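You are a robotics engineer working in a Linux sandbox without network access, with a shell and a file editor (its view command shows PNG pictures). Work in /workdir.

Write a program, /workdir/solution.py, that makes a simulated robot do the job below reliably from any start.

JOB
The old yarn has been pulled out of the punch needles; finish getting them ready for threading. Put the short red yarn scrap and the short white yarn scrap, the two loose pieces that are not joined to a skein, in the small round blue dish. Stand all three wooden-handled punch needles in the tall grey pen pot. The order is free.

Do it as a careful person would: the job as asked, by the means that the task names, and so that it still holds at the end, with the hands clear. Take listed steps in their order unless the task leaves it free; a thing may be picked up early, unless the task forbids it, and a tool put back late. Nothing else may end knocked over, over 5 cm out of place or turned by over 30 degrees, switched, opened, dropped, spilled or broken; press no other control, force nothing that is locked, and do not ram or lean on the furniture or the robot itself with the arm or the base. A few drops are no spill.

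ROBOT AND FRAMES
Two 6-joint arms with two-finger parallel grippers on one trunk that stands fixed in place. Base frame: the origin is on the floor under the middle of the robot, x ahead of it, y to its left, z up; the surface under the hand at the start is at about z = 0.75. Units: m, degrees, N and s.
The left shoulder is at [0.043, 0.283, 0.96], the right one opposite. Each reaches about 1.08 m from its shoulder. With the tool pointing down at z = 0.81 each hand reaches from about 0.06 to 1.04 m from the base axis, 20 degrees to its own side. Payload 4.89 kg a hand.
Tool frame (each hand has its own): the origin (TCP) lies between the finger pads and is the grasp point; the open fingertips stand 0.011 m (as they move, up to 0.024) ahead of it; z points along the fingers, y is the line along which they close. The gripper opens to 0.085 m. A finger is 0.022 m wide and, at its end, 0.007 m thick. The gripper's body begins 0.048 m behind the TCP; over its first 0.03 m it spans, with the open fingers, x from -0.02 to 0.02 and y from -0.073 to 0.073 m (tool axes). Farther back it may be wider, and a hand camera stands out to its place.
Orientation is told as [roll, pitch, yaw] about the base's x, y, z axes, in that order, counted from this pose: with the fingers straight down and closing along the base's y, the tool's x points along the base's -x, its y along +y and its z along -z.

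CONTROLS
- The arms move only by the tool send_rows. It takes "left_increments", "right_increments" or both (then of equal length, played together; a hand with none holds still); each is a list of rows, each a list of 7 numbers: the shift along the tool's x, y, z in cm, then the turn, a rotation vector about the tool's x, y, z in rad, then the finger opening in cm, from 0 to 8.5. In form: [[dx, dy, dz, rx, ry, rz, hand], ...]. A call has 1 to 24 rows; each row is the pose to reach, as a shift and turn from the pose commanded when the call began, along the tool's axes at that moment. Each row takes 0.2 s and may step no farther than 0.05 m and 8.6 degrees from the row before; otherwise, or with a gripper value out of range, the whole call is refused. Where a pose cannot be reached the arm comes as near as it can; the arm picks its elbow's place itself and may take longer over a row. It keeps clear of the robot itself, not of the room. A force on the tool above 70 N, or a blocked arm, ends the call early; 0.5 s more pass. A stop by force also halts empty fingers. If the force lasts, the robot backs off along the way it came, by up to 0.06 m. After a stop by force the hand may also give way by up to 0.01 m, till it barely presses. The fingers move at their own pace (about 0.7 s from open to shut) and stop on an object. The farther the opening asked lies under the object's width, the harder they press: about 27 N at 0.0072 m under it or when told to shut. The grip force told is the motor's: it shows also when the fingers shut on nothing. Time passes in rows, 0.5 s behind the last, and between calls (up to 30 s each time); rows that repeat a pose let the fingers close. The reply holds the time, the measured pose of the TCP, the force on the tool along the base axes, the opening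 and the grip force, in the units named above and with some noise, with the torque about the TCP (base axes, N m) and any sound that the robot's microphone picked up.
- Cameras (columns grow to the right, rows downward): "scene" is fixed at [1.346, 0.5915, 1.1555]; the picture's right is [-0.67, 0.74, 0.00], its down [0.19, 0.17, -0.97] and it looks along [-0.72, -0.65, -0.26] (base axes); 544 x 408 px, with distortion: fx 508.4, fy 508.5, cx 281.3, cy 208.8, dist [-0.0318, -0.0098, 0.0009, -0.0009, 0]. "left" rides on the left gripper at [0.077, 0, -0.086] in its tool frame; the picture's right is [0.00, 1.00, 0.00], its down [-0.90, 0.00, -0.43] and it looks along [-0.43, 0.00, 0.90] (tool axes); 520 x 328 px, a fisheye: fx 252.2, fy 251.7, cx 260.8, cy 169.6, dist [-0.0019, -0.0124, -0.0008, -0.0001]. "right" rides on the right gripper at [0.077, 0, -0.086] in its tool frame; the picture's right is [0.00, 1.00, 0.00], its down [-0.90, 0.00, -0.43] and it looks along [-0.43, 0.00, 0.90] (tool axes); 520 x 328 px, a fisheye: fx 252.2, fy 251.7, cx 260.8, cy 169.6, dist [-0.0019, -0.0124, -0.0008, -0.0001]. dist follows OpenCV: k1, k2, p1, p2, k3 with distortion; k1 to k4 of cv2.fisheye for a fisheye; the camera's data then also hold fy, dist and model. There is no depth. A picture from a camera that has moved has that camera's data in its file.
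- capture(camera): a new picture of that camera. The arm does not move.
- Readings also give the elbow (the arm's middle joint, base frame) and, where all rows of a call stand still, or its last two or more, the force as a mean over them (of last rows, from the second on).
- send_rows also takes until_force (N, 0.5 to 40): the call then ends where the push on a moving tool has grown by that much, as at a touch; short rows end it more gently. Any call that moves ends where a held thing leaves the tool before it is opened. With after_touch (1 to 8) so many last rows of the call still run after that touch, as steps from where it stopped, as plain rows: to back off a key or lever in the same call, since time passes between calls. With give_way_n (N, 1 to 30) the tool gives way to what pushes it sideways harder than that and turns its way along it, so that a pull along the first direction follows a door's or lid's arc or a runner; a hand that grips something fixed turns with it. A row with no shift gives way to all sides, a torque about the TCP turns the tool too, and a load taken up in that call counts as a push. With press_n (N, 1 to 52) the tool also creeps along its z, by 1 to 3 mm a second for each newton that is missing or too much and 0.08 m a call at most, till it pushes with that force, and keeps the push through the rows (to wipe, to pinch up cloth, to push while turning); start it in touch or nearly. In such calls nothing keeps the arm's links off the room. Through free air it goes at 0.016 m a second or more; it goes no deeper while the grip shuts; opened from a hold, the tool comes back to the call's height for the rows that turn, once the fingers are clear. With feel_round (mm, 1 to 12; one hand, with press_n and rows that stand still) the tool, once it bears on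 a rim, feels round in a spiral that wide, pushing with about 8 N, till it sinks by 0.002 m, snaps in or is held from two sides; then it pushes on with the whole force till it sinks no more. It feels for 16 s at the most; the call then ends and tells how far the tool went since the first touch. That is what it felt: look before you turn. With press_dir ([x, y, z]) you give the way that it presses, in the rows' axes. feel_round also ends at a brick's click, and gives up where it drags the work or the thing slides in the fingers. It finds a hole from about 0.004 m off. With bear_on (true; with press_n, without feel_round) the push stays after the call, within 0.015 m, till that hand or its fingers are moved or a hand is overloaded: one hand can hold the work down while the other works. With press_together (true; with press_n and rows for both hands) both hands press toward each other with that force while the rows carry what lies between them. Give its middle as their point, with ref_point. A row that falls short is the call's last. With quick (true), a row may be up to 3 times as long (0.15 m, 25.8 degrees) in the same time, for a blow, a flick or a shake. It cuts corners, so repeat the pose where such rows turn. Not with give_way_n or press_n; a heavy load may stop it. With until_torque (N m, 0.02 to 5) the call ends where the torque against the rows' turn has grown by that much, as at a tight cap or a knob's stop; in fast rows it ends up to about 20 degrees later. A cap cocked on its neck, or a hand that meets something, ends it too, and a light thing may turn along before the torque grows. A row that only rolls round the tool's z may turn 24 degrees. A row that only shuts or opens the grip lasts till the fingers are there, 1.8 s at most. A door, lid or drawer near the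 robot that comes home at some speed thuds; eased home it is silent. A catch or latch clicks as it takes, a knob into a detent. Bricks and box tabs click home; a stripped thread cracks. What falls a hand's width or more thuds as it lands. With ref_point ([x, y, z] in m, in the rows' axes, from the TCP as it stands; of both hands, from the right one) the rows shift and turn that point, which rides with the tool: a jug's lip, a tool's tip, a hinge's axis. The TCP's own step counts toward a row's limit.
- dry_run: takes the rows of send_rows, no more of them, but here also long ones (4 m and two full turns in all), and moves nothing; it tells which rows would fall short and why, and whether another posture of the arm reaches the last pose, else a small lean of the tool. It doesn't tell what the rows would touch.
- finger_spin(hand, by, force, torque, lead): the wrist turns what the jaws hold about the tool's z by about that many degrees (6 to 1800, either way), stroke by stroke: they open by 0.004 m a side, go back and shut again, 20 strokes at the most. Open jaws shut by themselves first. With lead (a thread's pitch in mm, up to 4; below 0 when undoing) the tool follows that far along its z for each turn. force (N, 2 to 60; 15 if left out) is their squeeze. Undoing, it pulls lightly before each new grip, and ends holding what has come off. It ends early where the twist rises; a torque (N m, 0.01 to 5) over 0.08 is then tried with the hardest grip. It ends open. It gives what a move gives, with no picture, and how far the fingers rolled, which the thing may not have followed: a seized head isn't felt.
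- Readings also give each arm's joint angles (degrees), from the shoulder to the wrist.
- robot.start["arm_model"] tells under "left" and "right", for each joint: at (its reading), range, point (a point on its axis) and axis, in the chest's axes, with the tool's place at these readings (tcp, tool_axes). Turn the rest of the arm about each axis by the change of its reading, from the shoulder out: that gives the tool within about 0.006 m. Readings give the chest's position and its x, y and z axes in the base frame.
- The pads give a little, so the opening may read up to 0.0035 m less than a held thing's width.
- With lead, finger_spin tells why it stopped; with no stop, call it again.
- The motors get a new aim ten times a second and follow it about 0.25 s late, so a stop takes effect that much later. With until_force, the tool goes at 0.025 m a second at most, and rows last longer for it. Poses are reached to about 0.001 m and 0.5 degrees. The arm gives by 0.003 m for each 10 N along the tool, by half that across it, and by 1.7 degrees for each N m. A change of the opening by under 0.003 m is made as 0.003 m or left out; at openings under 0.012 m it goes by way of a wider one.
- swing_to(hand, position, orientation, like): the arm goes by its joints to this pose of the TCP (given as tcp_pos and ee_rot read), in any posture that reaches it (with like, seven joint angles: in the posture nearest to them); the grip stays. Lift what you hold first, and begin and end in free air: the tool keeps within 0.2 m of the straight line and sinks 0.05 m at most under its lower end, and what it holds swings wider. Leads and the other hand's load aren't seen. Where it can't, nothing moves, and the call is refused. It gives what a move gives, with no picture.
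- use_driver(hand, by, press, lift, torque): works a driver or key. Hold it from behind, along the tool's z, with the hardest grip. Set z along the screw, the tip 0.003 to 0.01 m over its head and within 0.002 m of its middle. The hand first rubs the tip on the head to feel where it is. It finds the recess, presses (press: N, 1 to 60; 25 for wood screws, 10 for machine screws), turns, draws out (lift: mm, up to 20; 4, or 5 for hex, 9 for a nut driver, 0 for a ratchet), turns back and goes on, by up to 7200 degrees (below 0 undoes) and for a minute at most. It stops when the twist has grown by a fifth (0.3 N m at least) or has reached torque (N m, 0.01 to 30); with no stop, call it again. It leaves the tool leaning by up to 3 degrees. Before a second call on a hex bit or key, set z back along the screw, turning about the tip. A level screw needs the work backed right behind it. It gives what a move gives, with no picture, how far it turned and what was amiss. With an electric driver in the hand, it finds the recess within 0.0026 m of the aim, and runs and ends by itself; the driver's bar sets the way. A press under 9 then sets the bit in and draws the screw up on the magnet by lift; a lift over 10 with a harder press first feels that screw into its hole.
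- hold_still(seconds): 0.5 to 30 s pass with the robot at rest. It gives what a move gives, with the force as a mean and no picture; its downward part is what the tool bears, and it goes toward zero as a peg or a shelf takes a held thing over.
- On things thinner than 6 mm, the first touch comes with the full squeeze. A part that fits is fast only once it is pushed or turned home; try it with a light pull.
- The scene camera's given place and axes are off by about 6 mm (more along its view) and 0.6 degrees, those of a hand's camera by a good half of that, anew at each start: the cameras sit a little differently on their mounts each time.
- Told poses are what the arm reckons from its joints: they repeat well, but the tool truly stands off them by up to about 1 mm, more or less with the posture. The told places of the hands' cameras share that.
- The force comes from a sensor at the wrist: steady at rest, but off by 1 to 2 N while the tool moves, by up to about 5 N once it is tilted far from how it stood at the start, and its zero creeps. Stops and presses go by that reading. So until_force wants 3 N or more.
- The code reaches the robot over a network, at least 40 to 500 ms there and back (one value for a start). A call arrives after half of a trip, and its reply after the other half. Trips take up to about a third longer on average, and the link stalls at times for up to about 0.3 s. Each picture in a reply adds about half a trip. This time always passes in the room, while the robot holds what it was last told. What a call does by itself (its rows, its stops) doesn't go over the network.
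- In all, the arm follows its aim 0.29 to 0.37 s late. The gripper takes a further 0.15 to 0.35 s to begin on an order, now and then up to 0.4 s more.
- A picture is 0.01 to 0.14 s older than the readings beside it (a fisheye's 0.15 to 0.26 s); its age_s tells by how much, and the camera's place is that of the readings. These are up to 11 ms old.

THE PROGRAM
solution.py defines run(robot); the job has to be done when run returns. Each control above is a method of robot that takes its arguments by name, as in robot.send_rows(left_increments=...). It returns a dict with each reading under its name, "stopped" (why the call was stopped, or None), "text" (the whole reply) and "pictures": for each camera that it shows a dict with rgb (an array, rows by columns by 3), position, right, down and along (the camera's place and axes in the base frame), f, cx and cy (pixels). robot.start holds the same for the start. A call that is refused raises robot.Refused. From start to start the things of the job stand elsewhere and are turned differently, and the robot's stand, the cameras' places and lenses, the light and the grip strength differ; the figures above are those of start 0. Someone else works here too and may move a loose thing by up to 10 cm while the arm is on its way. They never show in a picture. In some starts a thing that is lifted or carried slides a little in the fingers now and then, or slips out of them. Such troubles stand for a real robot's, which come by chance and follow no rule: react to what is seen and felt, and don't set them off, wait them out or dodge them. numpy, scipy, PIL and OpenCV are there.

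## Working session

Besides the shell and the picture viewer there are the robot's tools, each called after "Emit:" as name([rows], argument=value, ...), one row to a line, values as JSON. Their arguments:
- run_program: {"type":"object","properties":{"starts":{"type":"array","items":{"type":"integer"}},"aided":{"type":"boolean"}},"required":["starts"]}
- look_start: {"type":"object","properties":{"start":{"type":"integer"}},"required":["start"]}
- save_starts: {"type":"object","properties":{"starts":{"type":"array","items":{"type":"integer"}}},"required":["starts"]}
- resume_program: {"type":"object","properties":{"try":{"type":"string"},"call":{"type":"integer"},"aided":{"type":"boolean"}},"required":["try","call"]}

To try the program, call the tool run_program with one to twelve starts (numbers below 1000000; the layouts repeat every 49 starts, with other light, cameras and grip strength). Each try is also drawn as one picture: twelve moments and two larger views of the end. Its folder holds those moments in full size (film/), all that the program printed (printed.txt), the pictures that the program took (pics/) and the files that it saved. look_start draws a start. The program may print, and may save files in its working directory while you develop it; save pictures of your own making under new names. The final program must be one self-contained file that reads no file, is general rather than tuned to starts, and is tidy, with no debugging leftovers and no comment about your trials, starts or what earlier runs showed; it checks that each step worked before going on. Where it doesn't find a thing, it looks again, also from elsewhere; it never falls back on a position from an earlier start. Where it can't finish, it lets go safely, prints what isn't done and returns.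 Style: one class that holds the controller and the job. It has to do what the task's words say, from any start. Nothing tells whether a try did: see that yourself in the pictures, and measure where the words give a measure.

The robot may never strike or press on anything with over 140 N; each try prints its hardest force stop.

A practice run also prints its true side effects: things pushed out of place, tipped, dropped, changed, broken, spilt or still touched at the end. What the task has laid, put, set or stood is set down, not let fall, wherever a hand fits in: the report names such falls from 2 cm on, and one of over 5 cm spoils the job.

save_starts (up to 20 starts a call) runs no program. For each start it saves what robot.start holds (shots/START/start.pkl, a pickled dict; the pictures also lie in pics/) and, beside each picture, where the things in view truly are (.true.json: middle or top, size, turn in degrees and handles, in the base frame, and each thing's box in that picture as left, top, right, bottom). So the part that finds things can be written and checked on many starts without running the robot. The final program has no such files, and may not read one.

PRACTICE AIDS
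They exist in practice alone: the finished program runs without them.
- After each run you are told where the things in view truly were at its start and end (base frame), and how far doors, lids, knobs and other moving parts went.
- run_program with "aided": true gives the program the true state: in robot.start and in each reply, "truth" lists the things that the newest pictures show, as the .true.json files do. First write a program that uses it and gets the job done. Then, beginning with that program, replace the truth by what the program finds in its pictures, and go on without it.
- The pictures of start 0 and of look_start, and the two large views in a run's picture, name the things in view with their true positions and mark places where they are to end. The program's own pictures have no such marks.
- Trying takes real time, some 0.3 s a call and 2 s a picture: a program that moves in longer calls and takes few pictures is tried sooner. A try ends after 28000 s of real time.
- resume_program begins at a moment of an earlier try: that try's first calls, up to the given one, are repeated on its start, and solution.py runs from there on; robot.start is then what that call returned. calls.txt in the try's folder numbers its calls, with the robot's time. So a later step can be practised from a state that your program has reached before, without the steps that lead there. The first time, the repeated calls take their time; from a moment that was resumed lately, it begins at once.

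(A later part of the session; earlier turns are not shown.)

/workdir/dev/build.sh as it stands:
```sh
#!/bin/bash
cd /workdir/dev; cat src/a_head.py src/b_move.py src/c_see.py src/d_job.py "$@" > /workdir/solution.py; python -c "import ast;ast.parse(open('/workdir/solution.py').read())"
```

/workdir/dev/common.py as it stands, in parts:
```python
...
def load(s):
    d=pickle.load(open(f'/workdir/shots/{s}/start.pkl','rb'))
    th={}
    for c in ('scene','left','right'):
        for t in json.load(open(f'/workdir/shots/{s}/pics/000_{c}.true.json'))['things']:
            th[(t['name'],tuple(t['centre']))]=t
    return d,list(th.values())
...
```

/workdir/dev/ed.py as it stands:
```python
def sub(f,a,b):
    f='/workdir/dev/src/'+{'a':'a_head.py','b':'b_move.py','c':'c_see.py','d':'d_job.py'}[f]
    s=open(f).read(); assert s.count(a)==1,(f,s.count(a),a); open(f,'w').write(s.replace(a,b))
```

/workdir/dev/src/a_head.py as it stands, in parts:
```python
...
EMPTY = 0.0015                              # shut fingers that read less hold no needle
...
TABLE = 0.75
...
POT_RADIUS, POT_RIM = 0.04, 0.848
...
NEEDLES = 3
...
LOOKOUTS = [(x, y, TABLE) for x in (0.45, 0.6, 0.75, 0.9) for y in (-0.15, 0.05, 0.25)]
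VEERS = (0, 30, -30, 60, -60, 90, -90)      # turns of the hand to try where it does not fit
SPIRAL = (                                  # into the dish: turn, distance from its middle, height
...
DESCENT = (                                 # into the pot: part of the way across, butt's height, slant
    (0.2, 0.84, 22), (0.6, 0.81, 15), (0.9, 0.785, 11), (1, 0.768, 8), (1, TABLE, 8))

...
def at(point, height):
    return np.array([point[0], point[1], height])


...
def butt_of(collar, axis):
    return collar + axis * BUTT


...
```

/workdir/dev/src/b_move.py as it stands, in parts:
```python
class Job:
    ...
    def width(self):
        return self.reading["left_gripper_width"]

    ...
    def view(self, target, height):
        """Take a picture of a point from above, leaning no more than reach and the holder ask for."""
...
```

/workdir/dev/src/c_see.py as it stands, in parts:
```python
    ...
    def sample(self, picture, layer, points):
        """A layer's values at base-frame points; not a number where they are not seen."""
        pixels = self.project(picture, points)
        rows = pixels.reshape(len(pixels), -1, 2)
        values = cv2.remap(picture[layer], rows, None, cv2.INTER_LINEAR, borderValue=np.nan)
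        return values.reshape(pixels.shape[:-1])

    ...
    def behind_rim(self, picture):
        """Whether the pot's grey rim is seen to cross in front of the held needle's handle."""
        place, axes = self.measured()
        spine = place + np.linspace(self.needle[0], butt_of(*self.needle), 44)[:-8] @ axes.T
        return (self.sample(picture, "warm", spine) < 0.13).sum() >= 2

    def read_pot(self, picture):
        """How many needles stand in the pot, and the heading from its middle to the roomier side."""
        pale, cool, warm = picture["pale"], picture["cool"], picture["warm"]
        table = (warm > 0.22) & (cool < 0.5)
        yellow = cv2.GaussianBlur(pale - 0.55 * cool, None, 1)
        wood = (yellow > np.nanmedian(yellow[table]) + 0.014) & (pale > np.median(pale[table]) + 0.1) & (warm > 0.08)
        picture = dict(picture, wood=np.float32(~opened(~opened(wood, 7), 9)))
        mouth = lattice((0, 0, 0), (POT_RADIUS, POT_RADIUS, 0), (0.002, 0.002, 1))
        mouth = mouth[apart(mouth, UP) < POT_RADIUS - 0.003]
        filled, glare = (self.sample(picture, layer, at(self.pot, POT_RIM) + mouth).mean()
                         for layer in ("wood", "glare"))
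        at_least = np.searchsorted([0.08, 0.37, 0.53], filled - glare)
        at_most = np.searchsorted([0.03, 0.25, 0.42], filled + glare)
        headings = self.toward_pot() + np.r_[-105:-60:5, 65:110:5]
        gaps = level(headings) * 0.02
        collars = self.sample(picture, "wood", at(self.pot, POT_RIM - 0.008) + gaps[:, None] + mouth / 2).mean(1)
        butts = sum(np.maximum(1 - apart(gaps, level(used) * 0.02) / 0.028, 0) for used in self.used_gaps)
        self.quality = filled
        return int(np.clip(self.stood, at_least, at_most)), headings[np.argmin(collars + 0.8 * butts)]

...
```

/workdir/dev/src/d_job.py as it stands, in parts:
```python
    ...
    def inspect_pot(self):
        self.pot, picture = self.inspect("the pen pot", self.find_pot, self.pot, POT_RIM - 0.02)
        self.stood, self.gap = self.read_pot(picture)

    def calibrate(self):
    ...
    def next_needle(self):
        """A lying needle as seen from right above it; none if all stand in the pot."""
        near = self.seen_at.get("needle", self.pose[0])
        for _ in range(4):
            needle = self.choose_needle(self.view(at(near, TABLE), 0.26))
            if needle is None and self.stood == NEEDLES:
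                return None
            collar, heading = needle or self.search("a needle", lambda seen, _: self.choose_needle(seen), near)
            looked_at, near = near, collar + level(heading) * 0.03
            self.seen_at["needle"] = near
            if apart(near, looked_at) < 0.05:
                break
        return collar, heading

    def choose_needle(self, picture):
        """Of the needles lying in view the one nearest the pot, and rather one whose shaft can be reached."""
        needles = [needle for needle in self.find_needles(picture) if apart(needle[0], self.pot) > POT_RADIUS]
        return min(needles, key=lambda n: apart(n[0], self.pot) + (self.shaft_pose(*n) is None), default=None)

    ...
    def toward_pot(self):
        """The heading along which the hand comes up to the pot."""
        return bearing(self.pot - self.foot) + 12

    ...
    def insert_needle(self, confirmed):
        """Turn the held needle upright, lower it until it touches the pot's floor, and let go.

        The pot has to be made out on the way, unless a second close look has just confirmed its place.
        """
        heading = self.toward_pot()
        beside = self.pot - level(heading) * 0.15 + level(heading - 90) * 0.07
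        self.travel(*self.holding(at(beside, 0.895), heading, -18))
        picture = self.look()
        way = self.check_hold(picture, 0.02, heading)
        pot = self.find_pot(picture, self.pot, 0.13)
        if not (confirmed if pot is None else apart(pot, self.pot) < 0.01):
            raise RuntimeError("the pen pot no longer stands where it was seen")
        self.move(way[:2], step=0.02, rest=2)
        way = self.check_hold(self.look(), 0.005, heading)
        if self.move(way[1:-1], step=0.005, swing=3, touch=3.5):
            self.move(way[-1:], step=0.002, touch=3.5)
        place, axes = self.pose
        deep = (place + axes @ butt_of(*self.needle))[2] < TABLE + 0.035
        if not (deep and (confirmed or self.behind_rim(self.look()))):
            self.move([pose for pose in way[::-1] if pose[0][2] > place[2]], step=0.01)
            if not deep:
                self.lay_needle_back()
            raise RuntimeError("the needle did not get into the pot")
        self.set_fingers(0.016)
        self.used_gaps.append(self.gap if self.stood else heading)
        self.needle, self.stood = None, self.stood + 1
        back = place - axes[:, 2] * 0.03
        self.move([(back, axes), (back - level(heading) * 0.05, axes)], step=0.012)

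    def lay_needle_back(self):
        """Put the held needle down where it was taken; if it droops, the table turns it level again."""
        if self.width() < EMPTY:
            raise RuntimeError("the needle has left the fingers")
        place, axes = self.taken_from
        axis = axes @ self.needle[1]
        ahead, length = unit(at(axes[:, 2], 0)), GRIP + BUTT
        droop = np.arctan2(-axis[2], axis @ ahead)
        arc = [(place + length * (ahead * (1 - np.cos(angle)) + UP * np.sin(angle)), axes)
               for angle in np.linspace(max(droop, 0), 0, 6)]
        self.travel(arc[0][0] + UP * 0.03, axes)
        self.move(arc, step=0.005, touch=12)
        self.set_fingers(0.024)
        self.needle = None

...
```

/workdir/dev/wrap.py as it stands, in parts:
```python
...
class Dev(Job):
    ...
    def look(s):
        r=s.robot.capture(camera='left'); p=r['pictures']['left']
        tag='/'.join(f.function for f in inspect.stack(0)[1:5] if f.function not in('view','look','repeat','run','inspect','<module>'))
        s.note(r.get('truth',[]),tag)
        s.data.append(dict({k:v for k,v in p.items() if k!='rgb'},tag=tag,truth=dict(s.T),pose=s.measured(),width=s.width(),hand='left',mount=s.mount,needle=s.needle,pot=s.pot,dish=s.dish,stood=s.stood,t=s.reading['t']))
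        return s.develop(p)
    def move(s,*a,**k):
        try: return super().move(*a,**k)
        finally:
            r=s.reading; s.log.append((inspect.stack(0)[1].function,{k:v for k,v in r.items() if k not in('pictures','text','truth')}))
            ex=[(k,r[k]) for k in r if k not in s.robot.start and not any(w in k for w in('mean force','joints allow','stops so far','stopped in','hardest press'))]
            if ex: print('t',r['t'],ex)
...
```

Emit:
run_program(starts=[31,1969,1990,213,1482,1497,4935,4938,1508,122])

```text
start 31: the program ran to its end; ended at 269 s after 121 calls; force stops 0; side effects: none; picture: runs/033_start31/film.png
truly, at the start (base frame, m): white yarn scrap middle [0.442, -0.051, 0.753]; dish for yarn ends middle [0.634, 0.014, 0.773], turned 75.0 degrees; red yarn scrap middle [0.452, 0.066, 0.753]; punch needle middle [0.851, -0.067, 0.764], turned 171.0 degrees; pen pot middle [0.935, 0.156, 0.799], turned -143.0 degrees; punch needle middle [0.849, -0.036, 0.764], turned 168.0 degrees; punch needle middle [0.842, -0.001, 0.764], turned 170.0 degrees; yarn skein middle [0.614, 0.35, 0.79], turned 90.0 degrees; yarn skein middle [0.739, 0.38, 0.79], turned 90.0 degrees; red yarn middle [0.645, 0.161, 0.753]; black yarn middle [0.862, 0.246, 0.754]; phone holder's jaw middle [1.019, 0.201, 1.034], slid to -0.0 (shut 0.0, open 0.02); marker pen middle [0.92, 0.315, 0.759], turned 168.0 degrees
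truly, at the end (base frame, m): white yarn scrap middle [0.629, 0.018, 0.76]; dish for yarn ends middle [0.634, 0.014, 0.773], turned 75.0 degrees; red yarn scrap middle [0.639, 0.021, 0.762]; punch needle middle [0.927, 0.14, 0.819], turned 177.0 degrees; pen pot middle [0.934, 0.157, 0.799], turned -143.0 degrees; punch needle middle [0.933, 0.178, 0.821], turned 168.0 degrees; punch needle middle [0.927, 0.159, 0.813], turned 174.0 degrees; yarn skein middle [0.614, 0.35, 0.79], turned 90.0 degrees; red yarn middle [0.645, 0.161, 0.753]; yarn skein middle [0.739, 0.38, 0.79], turned 90.0 degrees
truly, parts that move: phone holder's jaw slides from 0 (shut) to 20 (open) mm: -0 at the start, -0 to -0 on the way, -0 at the end
Done: scraps in the dish, needles in the pen pot.

start 1969: the program ran to its end; ended at 341 s after 143 calls; force stops 0; side effects: pen pot was pushed out of place; picture: runs/033_start1969/film.png
truly, at the start (base frame, m): white yarn scrap middle [0.492, -0.001, 0.753]; dish for yarn ends middle [0.649, -0.009, 0.773], turned 20.0 degrees; red yarn scrap middle [0.502, 0.116, 0.753]; punch needle middle [0.901, -0.017, 0.764], turned 171.0 degrees; pen pot middle [0.961, 0.172, 0.799], turned 125.0 degrees; punch needle middle [0.899, 0.014, 0.764], turned 168.0 degrees; punch needle middle [0.892, 0.049, 0.764], turned 170.0 degrees; yarn skein middle [0.664, 0.4, 0.79], turned 90.0 degrees; red yarn middle [0.695, 0.211, 0.753]; yarn skein middle [0.789, 0.43, 0.79], turned 90.0 degrees; embroidery frame middle [0.895, -0.33, 0.787], turned 90.0 degrees
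truly, at the end (base frame, m): dish for yarn ends middle [0.649, -0.009, 0.773], turned 20.0 degrees; red yarn scrap middle [0.647, -0.001, 0.764]; punch needle middle [0.901, -0.017, 0.764], turned 171.0 degrees; pen pot middle [1.06, 0.178, 0.799], turned 134.0 degrees; punch needle middle [1.053, 0.165, 0.813], turned 170.0 degrees; punch needle middle [1.059, 0.186, 0.81], turned 64.0 degrees; red yarn middle [0.695, 0.211, 0.753]; yarn skein middle [0.664, 0.4, 0.79], turned 90.0 degrees
truly, parts that move: phone holder's jaw slides from 0 (shut) to 20 (open) mm: -0 at the start, -0 to -0 on the way, -0 at the end
Trying again: the needle did not get into the pot
Done: scraps in the dish, needles in the pen pot.

start 1990: the program ran to its end; ended at 275 s after 119 calls; force stops 0; side effects: none; picture: runs/033_start1990/film.png
truly, at the start (base frame, m): white yarn scrap middle [0.492, -0.001, 0.753]; dish for yarn ends middle [0.722, 0.041, 0.773], turned 94.0 degrees; red yarn scrap middle [0.502, 0.116, 0.753]; punch needle middle [0.901, -0.017, 0.764], turned 171.0 degrees; pen pot middle [0.923, 0.212, 0.799], turned 174.0 degrees; punch needle middle [0.899, 0.014, 0.764], turned 168.0 degrees; punch needle middle [0.892, 0.049, 0.764], turned 170.0 degrees; yarn skein middle [0.664, 0.4, 0.79], turned 90.0 degrees; red yarn middle [0.695, 0.211, 0.753]; yarn skein middle [0.789, 0.43, 0.79], turned 90.0 degrees
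truly, at the end (base frame, m): white yarn scrap middle [0.716, 0.04, 0.761]; dish for yarn ends middle [0.722, 0.041, 0.773], turned 94.0 degrees; red yarn scrap middle [0.726, 0.048, 0.762]; punch needle middle [0.918, 0.229, 0.819], turned 179.0 degrees; pen pot middle [0.922, 0.21, 0.799], turned 174.0 degrees; punch needle middle [0.916, 0.191, 0.82], turned 177.0 degrees; punch needle middle [0.914, 0.211, 0.812], turned 173.0 degrees; red yarn middle [0.695, 0.211, 0.753]; yarn skein middle [0.664, 0.4, 0.79], turned 90.0 degrees
truly, parts that move: phone holder's jaw slides from 0 (shut) to 20 (open) mm: -0 at the start, -0 to -0 on the way, -0 at the end
Done: scraps in the dish, needles in the pen pot.

start 213: the program ran to its end; ended at 298 s after 119 calls; force stops 0; side effects: none; picture: runs/033_start213/film.png
truly, at the start (base frame, m): white yarn scrap middle [0.442, -0.051, 0.753]; dish for yarn ends middle [0.603, -0.04, 0.773], turned -80.0 degrees; red yarn scrap middle [0.452, 0.066, 0.753]; punch needle middle [0.851, -0.067, 0.764], turned 171.0 degrees; pen pot middle [0.898, 0.106, 0.799], turned -164.0 degrees; punch needle middle [0.849, -0.036, 0.764], turned 168.0 degrees; punch needle middle [0.842, -0.001, 0.764], turned 170.0 degrees; yarn skein middle [0.614, 0.35, 0.79], turned 90.0 degrees; red yarn middle [0.645, 0.161, 0.753]; yarn skein middle [0.739, 0.38, 0.79], turned 90.0 degrees
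truly, at the end (base frame, m): white yarn scrap middle [0.601, -0.041, 0.765]; dish for yarn ends middle [0.603, -0.04, 0.773], turned -80.0 degrees; red yarn scrap middle [0.607, -0.038, 0.762]; punch needle middle [0.896, 0.125, 0.819], turned 173.0 degrees; pen pot middle [0.897, 0.105, 0.799], turned -164.0 degrees; punch needle middle [0.889, 0.087, 0.82], turned 170.0 degrees; punch needle middle [0.889, 0.107, 0.812], turned 166.0 degrees; yarn skein middle [0.614, 0.35, 0.79], turned 90.0 degrees; red yarn middle [0.645, 0.161, 0.753]; yarn skein middle [0.739, 0.38, 0.79], turned 90.0 degrees
truly, parts that move: phone holder's jaw slides from 0 (shut) to 20 (open) mm: -0 at the start, -0 to -0 on the way, -0 at the end
Done: scraps in the dish, needles in the pen pot.

start 1482: the program ran to its end; ended at 299 s after 119 calls; force stops 0; side effects: none; picture: runs/033_start1482/film.png
truly, at the start (base frame, m): white yarn scrap middle [0.442, -0.051, 0.753]; dish for yarn ends middle [0.701, -0.011, 0.773], turned -92.0 degrees; red yarn scrap middle [0.452, 0.066, 0.753]; punch needle middle [0.851, -0.067, 0.764], turned 171.0 degrees; pen pot middle [0.968, 0.15, 0.799], turned 66.0 degrees; punch needle middle [0.849, -0.036, 0.764], turned 168.0 degrees; punch needle middle [0.842, -0.001, 0.764], turned 170.0 degrees; yarn skein middle [0.614, 0.35, 0.79], turned 90.0 degrees; embroidery frame middle [0.845, -0.379, 0.787], turned 90.0 degrees; red yarn middle [0.645, 0.161, 0.753]; yarn skein middle [0.739, 0.38, 0.79], turned 90.0 degrees
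truly, at the end (base frame, m): white yarn scrap middle [0.699, -0.006, 0.761]; dish for yarn ends middle [0.701, -0.011, 0.773], turned -92.0 degrees; red yarn scrap middle [0.701, -0.006, 0.764]; punch needle middle [0.96, 0.133, 0.82], turned 175.0 degrees; pen pot middle [0.966, 0.153, 0.799], turned 64.0 degrees; punch needle middle [0.963, 0.172, 0.82], turned 173.0 degrees; punch needle middle [0.958, 0.153, 0.812], turned -177.0 degrees; yarn skein middle [0.614, 0.35, 0.79], turned 90.0 degrees; red yarn middle [0.645, 0.161, 0.753]; yarn skein middle [0.739, 0.38, 0.79], turned 90.0 degrees
truly, parts that move: phone holder's jaw slides from 0 (shut) to 20 (open) mm: -0 at the start, -0 to -0 on the way, -0 at the end
Done: scraps in the dish, needles in the pen pot.

start 1497: the program ran to its end; ended at 270 s after 119 calls; force stops 0; side effects: none; picture: runs/033_start1497/film.png
truly, at the start (base frame, m): white yarn scrap middle [0.442, -0.051, 0.753]; dish for yarn ends middle [0.599, 0.019, 0.773], turned 146.0 degrees; red yarn scrap middle [0.452, 0.066, 0.753]; punch needle middle [0.851, -0.067, 0.764], turned 171.0 degrees; pen pot middle [0.988, 0.167, 0.799], turned -98.0 degrees; punch needle middle [0.849, -0.036, 0.764], turned 168.0 degrees; punch needle middle [0.842, -0.001, 0.764], turned 170.0 degrees; yarn skein middle [0.614, 0.35, 0.79], turned 90.0 degrees; yarn skein middle [0.739, 0.38, 0.79], turned 90.0 degrees; red yarn middle [0.645, 0.161, 0.753]; phone holder's jaw middle [1.019, 0.201, 1.034], slid to -0.0 (shut 0.0, open 0.02)
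truly, at the end (base frame, m): white yarn scrap middle [0.594, 0.018, 0.76]; dish for yarn ends middle [0.599, 0.019, 0.773], turned 146.0 degrees; red yarn scrap middle [0.595, 0.025, 0.765]; punch needle middle [0.979, 0.15, 0.819], turned 173.0 degrees; pen pot middle [0.987, 0.168, 0.799], turned -98.0 degrees; punch needle middle [0.983, 0.188, 0.821], turned 173.0 degrees; punch needle middle [0.979, 0.169, 0.813], turned 175.0 degrees; yarn skein middle [0.614, 0.35, 0.79], turned 90.0 degrees; red yarn middle [0.645, 0.161, 0.753]; yarn skein middle [0.739, 0.38, 0.79], turned 90.0 degrees
truly, parts that move: phone holder's jaw slides from 0 (shut) to 20 (open) mm: -0 at the start, -0 to -0 on the way, -0 at the end
Done: scraps in the dish, needles in the pen pot.

start 4935: the program ran to its end; ended at 309 s after 139 calls; force stops 0; side effects: none; picture: runs/033_start4935/film.png
truly, at the start (base frame, m): white yarn scrap middle [0.442, -0.001, 0.753]; dish for yarn ends middle [0.797, 0.163, 0.773], turned 66.0 degrees; red yarn scrap middle [0.452, 0.116, 0.753]; punch needle middle [0.851, -0.017, 0.764], turned 171.0 degrees; pen pot middle [0.989, 0.038, 0.799], turned 21.0 degrees; punch needle middle [0.849, 0.014, 0.764], turned 168.0 degrees; punch needle middle [0.842, 0.049, 0.764], turned 170.0 degrees; yarn skein middle [0.614, 0.4, 0.79], turned 90.0 degrees; red yarn middle [0.645, 0.211, 0.753]; yarn skein middle [0.739, 0.43, 0.79], turned 90.0 degrees
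truly, at the end (base frame, m): white yarn scrap middle [0.792, 0.163, 0.76]; dish for yarn ends middle [0.797, 0.163, 0.773], turned 66.0 degrees; red yarn scrap middle [0.79, 0.168, 0.765]; punch needle middle [0.978, 0.025, 0.819], turned 162.0 degrees; pen pot middle [0.989, 0.04, 0.799], turned 20.0 degrees; punch needle middle [0.983, 0.045, 0.808], turned 166.0 degrees; punch needle middle [0.989, 0.061, 0.823], turned -174.0 degrees; red yarn middle [0.645, 0.211, 0.753]; yarn skein middle [0.614, 0.4, 0.79], turned 90.0 degrees
truly, parts that move: phone holder's jaw slides from 0 (shut) to 20 (open) mm: -0 at the start, -0 to -0 on the way, -0 at the end
Done: scraps in the dish, needles in the pen pot.

start 4938: the program ran to its end; ended at 267 s after 119 calls; force stops 0; side effects: none; picture: runs/033_start4938/film.png
truly, at the start (base frame, m): white yarn scrap middle [0.442, -0.101, 0.753]; dish for yarn ends middle [0.611, -0.04, 0.773], turned -153.0 degrees; red yarn scrap middle [0.452, 0.016, 0.753]; punch needle middle [0.851, -0.117, 0.764], turned 171.0 degrees; pen pot middle [0.894, 0.084, 0.799], turned 121.0 degrees; punch needle middle [0.849, -0.086, 0.764], turned 168.0 degrees; punch needle middle [0.842, -0.051, 0.764], turned 170.0 degrees; yarn skein middle [0.614, 0.3, 0.79], turned 90.0 degrees; red yarn middle [0.645, 0.111, 0.753]; yarn skein middle [0.739, 0.33, 0.79], turned 90.0 degrees; embroidery frame middle [0.845, -0.43, 0.787], turned 90.0 degrees
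truly, at the end (base frame, m): white yarn scrap middle [0.606, -0.041, 0.761]; dish for yarn ends middle [0.611, -0.04, 0.773], turned -153.0 degrees; red yarn scrap middle [0.608, -0.033, 0.764]; punch needle middle [0.888, 0.103, 0.82], turned 169.0 degrees; pen pot middle [0.892, 0.085, 0.799], turned 121.0 degrees; punch needle middle [0.885, 0.066, 0.821], turned -178.0 degrees; punch needle middle [0.884, 0.085, 0.813], turned 175.0 degrees; yarn skein middle [0.614, 0.3, 0.79], turned 90.0 degrees; red yarn middle [0.645, 0.111, 0.753]; yarn skein middle [0.739, 0.33, 0.79], turned 90.0 degrees
truly, parts that move: phone holder's jaw slides from 0 (shut) to 20 (open) mm: -0 at the start, -0 to -0 on the way, -0 at the end
Done: scraps in the dish, needles in the pen pot.

start 1508: the program ran to its end; ended at 271 s after 119 calls; force stops 0; side effects: none; picture: runs/033_start1508/film.png
truly, at the start (base frame, m): white yarn scrap middle [0.442, -0.101, 0.753]; dish for yarn ends middle [0.611, -0.04, 0.773], turned -153.0 degrees; red yarn scrap middle [0.452, 0.016, 0.753]; punch needle middle [0.851, -0.117, 0.764], turned 171.0 degrees; pen pot middle [0.894, 0.084, 0.799], turned 121.0 degrees; punch needle middle [0.849, -0.086, 0.764], turned 168.0 degrees; punch needle middle [0.842, -0.051, 0.764], turned 170.0 degrees; yarn skein middle [0.614, 0.3, 0.79], turned 90.0 degrees; yarn skein middle [0.739, 0.33, 0.79], turned 90.0 degrees; red yarn middle [0.645, 0.111, 0.753]
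truly, at the end (base frame, m): white yarn scrap middle [0.605, -0.041, 0.76]; dish for yarn ends middle [0.611, -0.04, 0.773], turned -153.0 degrees; red yarn scrap middle [0.61, -0.033, 0.764]; punch needle middle [0.888, 0.066, 0.819], turned 174.0 degrees; pen pot middle [0.893, 0.085, 0.799], turned 120.0 degrees; punch needle middle [0.891, 0.104, 0.82], turned 168.0 degrees; punch needle middle [0.885, 0.085, 0.813], turned 176.0 degrees; yarn skein middle [0.614, 0.3, 0.79], turned 90.0 degrees; red yarn middle [0.645, 0.111, 0.753]; yarn skein middle [0.739, 0.33, 0.79], turned 90.0 degrees
truly, parts that move: phone holder's jaw slides from 0 (shut) to 20 (open) mm: -0 at the start, -0 to -0 on the way, -0 at the end
Done: scraps in the dish, needles in the pen pot.

start 122: the program ran to its end; ended at 269 s after 129 calls; force stops 0; side effects: none; picture: runs/033_start122/film.png
truly, at the start (base frame, m): white yarn scrap middle [0.442, -0.101, 0.753]; dish for yarn ends middle [0.675, -0.1, 0.773], turned -81.0 degrees; red yarn scrap middle [0.452, 0.016, 0.753]; punch needle middle [0.851, -0.117, 0.764], turned 171.0 degrees; pen pot middle [1.002, -0.037, 0.799], turned 161.0 degrees; punch needle middle [0.849, -0.086, 0.764], turned 168.0 degrees; punch needle middle [0.842, -0.051, 0.764], turned 170.0 degrees; embroidery frame middle [0.845, -0.43, 0.787], turned 90.0 degrees; red yarn middle [0.645, 0.111, 0.753]; yarn skein middle [0.614, 0.3, 0.79], turned 90.0 degrees; yarn skein middle [0.739, 0.33, 0.79], turned 90.0 degrees; phone holder's jaw middle [1.019, 0.151, 1.034], slid to -0.0 (shut 0.0, open 0.02); black yarn middle [0.862, 0.196, 0.754]
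truly, at the end (base frame, m): white yarn scrap middle [0.67, -0.099, 0.76]; dish for yarn ends middle [0.675, -0.1, 0.773], turned -81.0 degrees; red yarn scrap middle [0.671, -0.091, 0.765]; punch needle middle [0.989, -0.053, 0.819], turned 160.0 degrees; pen pot middle [1.001, -0.037, 0.799], turned 161.0 degrees; punch needle middle [0.994, -0.034, 0.808], turned 164.0 degrees; punch needle middle [1.0, -0.017, 0.823], turned 170.0 degrees; yarn skein middle [0.614, 0.3, 0.79], turned 90.0 degrees; red yarn middle [0.645, 0.111, 0.753]; yarn skein middle [0.739, 0.33, 0.79], turned 90.0 degrees
truly, parts that move: phone holder's jaw slides from 0 (shut) to 20 (open) mm: -0 at the start, -0 to -0 on the way, -0 at the end
Done: scraps in the dish, needles in the pen pot.
```

```bash
cd /workdir; python - <<'EOF'
import cv2,numpy as np,glob
F=[f for f in sorted(glob.glob('runs/033_start1969/pics/*left.png')) if '/000' not in f]
print(len(F))
F=F[16:41]
ims=[cv2.resize(cv2.imread(f),None,fx=.6,fy=.6,interpolation=cv2.INTER_AREA) for f in F]
for i,(im,k) in enumerate(zip(ims,F)): cv2.putText(im,str(i+16)+' '+k[-12:-9],(5,20),0,.6,(0,255,0),2)
while len(ims)%5: ims.append(ims[0]*0)
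cv2.imwrite('view/a.png',np.vstack([np.hstack(ims[i:i+5]) for i in range(0,len(ims),5)]))
EOF
```

```text
43
```

View /workdir/view/a.png

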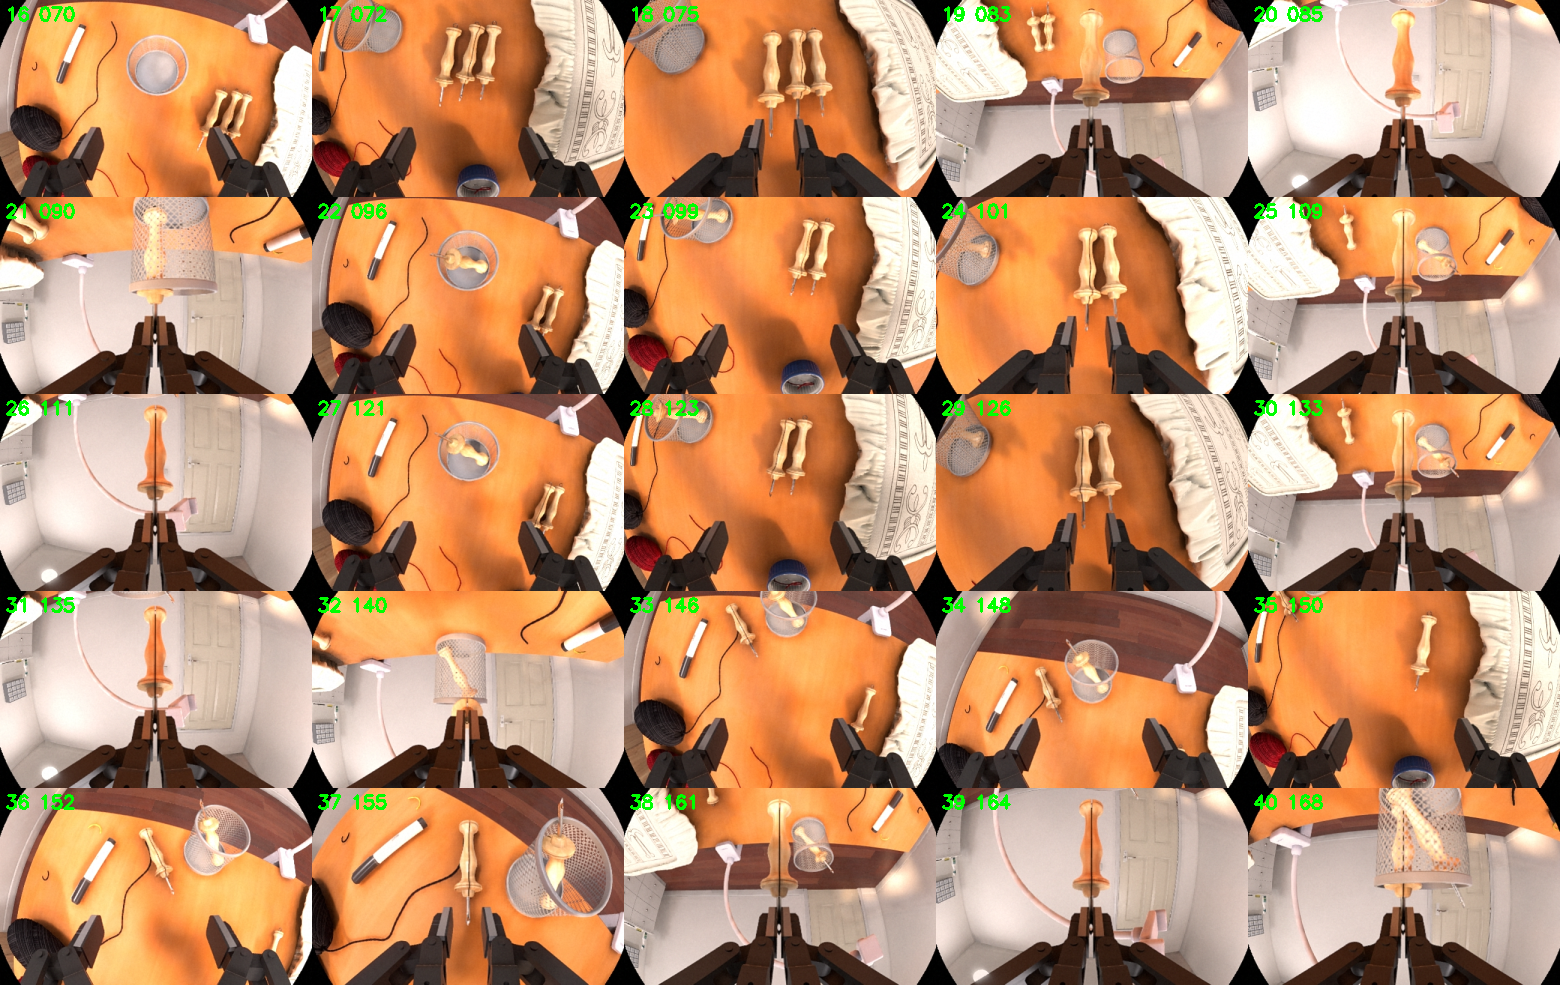

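```bash
cd /workdir/dev; python - <<'EOF'
import pickle,numpy as np,glob
L=pickle.load(open('/workdir/runs/028_start30/log.pkl','rb'))
print([k for k in L[60][1] if not k.startswith('right')])
for f,x in L:
    if f in('insert_needle',) and 180<x['t']<290: print(x['t'],x['left_tcp_pos'][2],x['left_ee_rot'][1],x['left_ft_force'],x['left_torque'],bool(x['stopped']),[x[k] for k in x if 'mean' in k and 'right' not in k])
EOF
```

```text
['stopped', 't', 'left_tcp_pos', 'left_ee_rot', 'left_ft_force', 'left_mean force', 'left_torque', 'left_gripper_width', 'left_finger_force', 'left_joint angles', 'left_elbow', "left joints allow a turn about the tool's z of", 'chest position', 'chest axes']
186.1 0.9937 -79.9 [1.9, 2.6, 1.3] [0.03, 0.51, -0.34] False [[1.91, 2.06, 1.7]]
193.3 0.8937 -61.9 [1.3, 1.6, 2.5] [-0.06, 0.36, -0.22] False []
194.8 0.8889 -61.9 [0.9, 1.7, 2.4] [-0.05, 0.39, -0.2] True []
198.7 0.9028 -61.9 [1.0, 2.1, 0.7] [-0.06, 0.35, -0.25] False []
232.0 0.995 -79.9 [1.4, 1.6, 1.6] [0.04, 0.55, -0.19] False [[1.64, 1.56, 1.64]]
235.6 0.9586 -76.7 [0.8, 0.6, 3.1] [0.03, 0.52, -0.12] True []
238.9 1.0073 -77.2 [1.8, 2.0, 1.0] [0.04, 0.47, -0.25] False []
282.0 0.9943 -79.5 [1.2, 1.5, 0.9] [0.04, 0.43, -0.17] False [[1.51, 1.48, 1.22]]
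285.9 0.96 -72.3 [1.0, 1.4, 2.4] [0.0, 0.49, -0.2] True []
289.1 1.0103 -73.3 [1.3, 1.7, 0.7] [0.02, 0.41, -0.22] False []
```

```bash
cd /workdir/dev; cat > /tmp/e.py <<'EOF'
import sys; sys.path.insert(0,'/workdir/dev')
from ed import *
sub('a','''    (0.2, 0.84, 22), (0.6, 0.81, 15), (0.9, 0.785, 11), (1, 0.768, 8), (1, TABLE, 8))''',
'''    (0.25, 0.836, 21), (0.45, 0.822, 18), (0.62, 0.808, 15), (0.9, 0.785, 11), (1, 0.768, 8), (1, TABLE, 8))''')
sub('a','''VEERS = (''','''OVERVIEWS = [(0.85, 0.05, TABLE), (0.55, 0.05, TABLE)]
VEERS = (''')
sub('c','''"""How many needles stand in the pot, and the heading''','''"""How many needles stand in the pot at most, and the heading''')
sub('c','''        filled, glare = (self.sample(picture, layer, at(self.pot, POT_RIM) + mouth).mean()
                         for layer in ("wood", "glare"))
''','''        filled = sum(self.sample(picture, layer, at(self.pot, POT_RIM) + mouth).mean() for layer in ("wood", "glare"))
''')
sub('c','''        at_least = np.searchsorted([0.08, 0.37, 0.53], filled - glare)
        at_most = np.searchsorted([0.03, 0.25, 0.42], filled + glare)
''','')
sub('c','int(np.clip(self.stood, at_least, at_most))','int(np.searchsorted([0.03, 0.25, 0.42], filled))')
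sub('d','''        self.stood, self.gap = self.read_pot(picture)
''','''        at_most, self.gap = self.read_pot(picture)
        self.stood = min(self.stood, at_most)
''')
sub('d','''                if self.width() < EMPTY:
                    self.needle = None
''','''                if self.needle and self.width() < EMPTY:
                    self.needle, self.stood = None, self.stood + 1      # it may have fallen into the pot
''')
sub('d','''            if needle is None and self.stood == NEEDLES:
                return None
''','''            for place in OVERVIEWS:
                needle = needle or self.choose_needle(self.view(place, 0.33))
            if needle is None and self.stood == NEEDLES:
                return None
''')
sub('d','''        if self.move(way[1:-1], step=0.005, swing=3, touch=3.5):
            self.move(way[-1:], step=0.002, touch=3.5)
        place, axes = self.pose
        deep = (place + axes @ butt_of(*self.needle))[2] < TABLE + 0.035
        if not (deep and (confirmed or self.behind_rim(self.look()))):
''','''        picture = self.lower_needle(way)
        place, axes = self.pose
        deep = (place + axes @ butt_of(*self.needle))[2] < TABLE + 0.035
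        if not (deep and (confirmed or self.behind_rim(picture))):
''')
sub('d','''    def lay_needle_back(''','''    def lower_needle(self, way):
        """Go down in stages until a touch is felt or the needle is seen to swivel; gives the last picture."""
        stages = [(way[1:4], 0.005)] + [([pose], 0.005) for pose in way[4:-1]] + [(way[-1:], 0.002)]
        for poses, step in stages:
            free = self.move(poses, step=step, swing=3, touch=3.5)
            picture = self.look()
            held = self.find_held_needle(picture)
            if held and np.linalg.norm(butt_of(*held) - butt_of(*self.needle)) > 0.018:
                self.needle, free = held, False
            if not free:
                break
        return picture

    def lay_needle_back(''')
EOF
python /tmp/e.py; grep -n "self.quality\|self.debug" src/*.py | cut -c1-170
cat > x5.py <<'EOF'

class Block(Dev):
    """needles only; first goes at needles 2 and 3 are aimed at the first needle's collar"""
    def stow_scrap(s,c): return True
    def inspect_pot(s):
        super().inspect_pot()
        s.forced=getattr(s,'forced',set())
        if s.stood in(1,2) and s.stood not in s.forced:
            s.forced.add(s.stood); off=s.gap-s.toward_pot(); s.gap=s.toward_pot()+np.sign(off)*(135 if s.stood==1 else 120); print('forced',s.stood)
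    def lower_needle(s,way):
        s.tr=[]
        try: return super().lower_needle(way)
        finally: print('t',s.reading['t'],s.stood,' | '.join(s.tr))
    def find_held_needle(s,p):
        h=super().find_held_needle(p)
        if hasattr(s,'tr'): s.tr.append('%.0f%s %s %.0f %.2f/%.2f'%(1000*(s.pose[0]+s.pose[1]@butt_of(*s.needle))[2],'!' if s.reading['stopped'] else '','-' if h is None else '%.0f'%(1000*np.linalg.norm(butt_of(*h)-butt_of(*s.needle))),*s.quality[2:]))
        return h
Dev=Block
EOF
./build.sh wrap.py x5.py
```

```text
src/c_see.py:80:        self.quality = quality
src/c_see.py:94:        self.quality = quality
src/c_see.py:111:        self.quality = outline(place[None])[0], lining(place[None])[0]
src/c_see.py:129:        self.quality = hoop(place[None])[0], foot(place[None])[0]
src/c_see.py:176:        self.quality = []
src/c_see.py:182:                self.quality.append(quality)
src/c_see.py:225:        self.debug = yarn, bulk
src/c_see.py:284:        self.quality = np.r_[slide * (1000, 1000, 1), quality, score(np.zeros((1, 3)))]
src/c_see.py:310:        self.quality = filled
```

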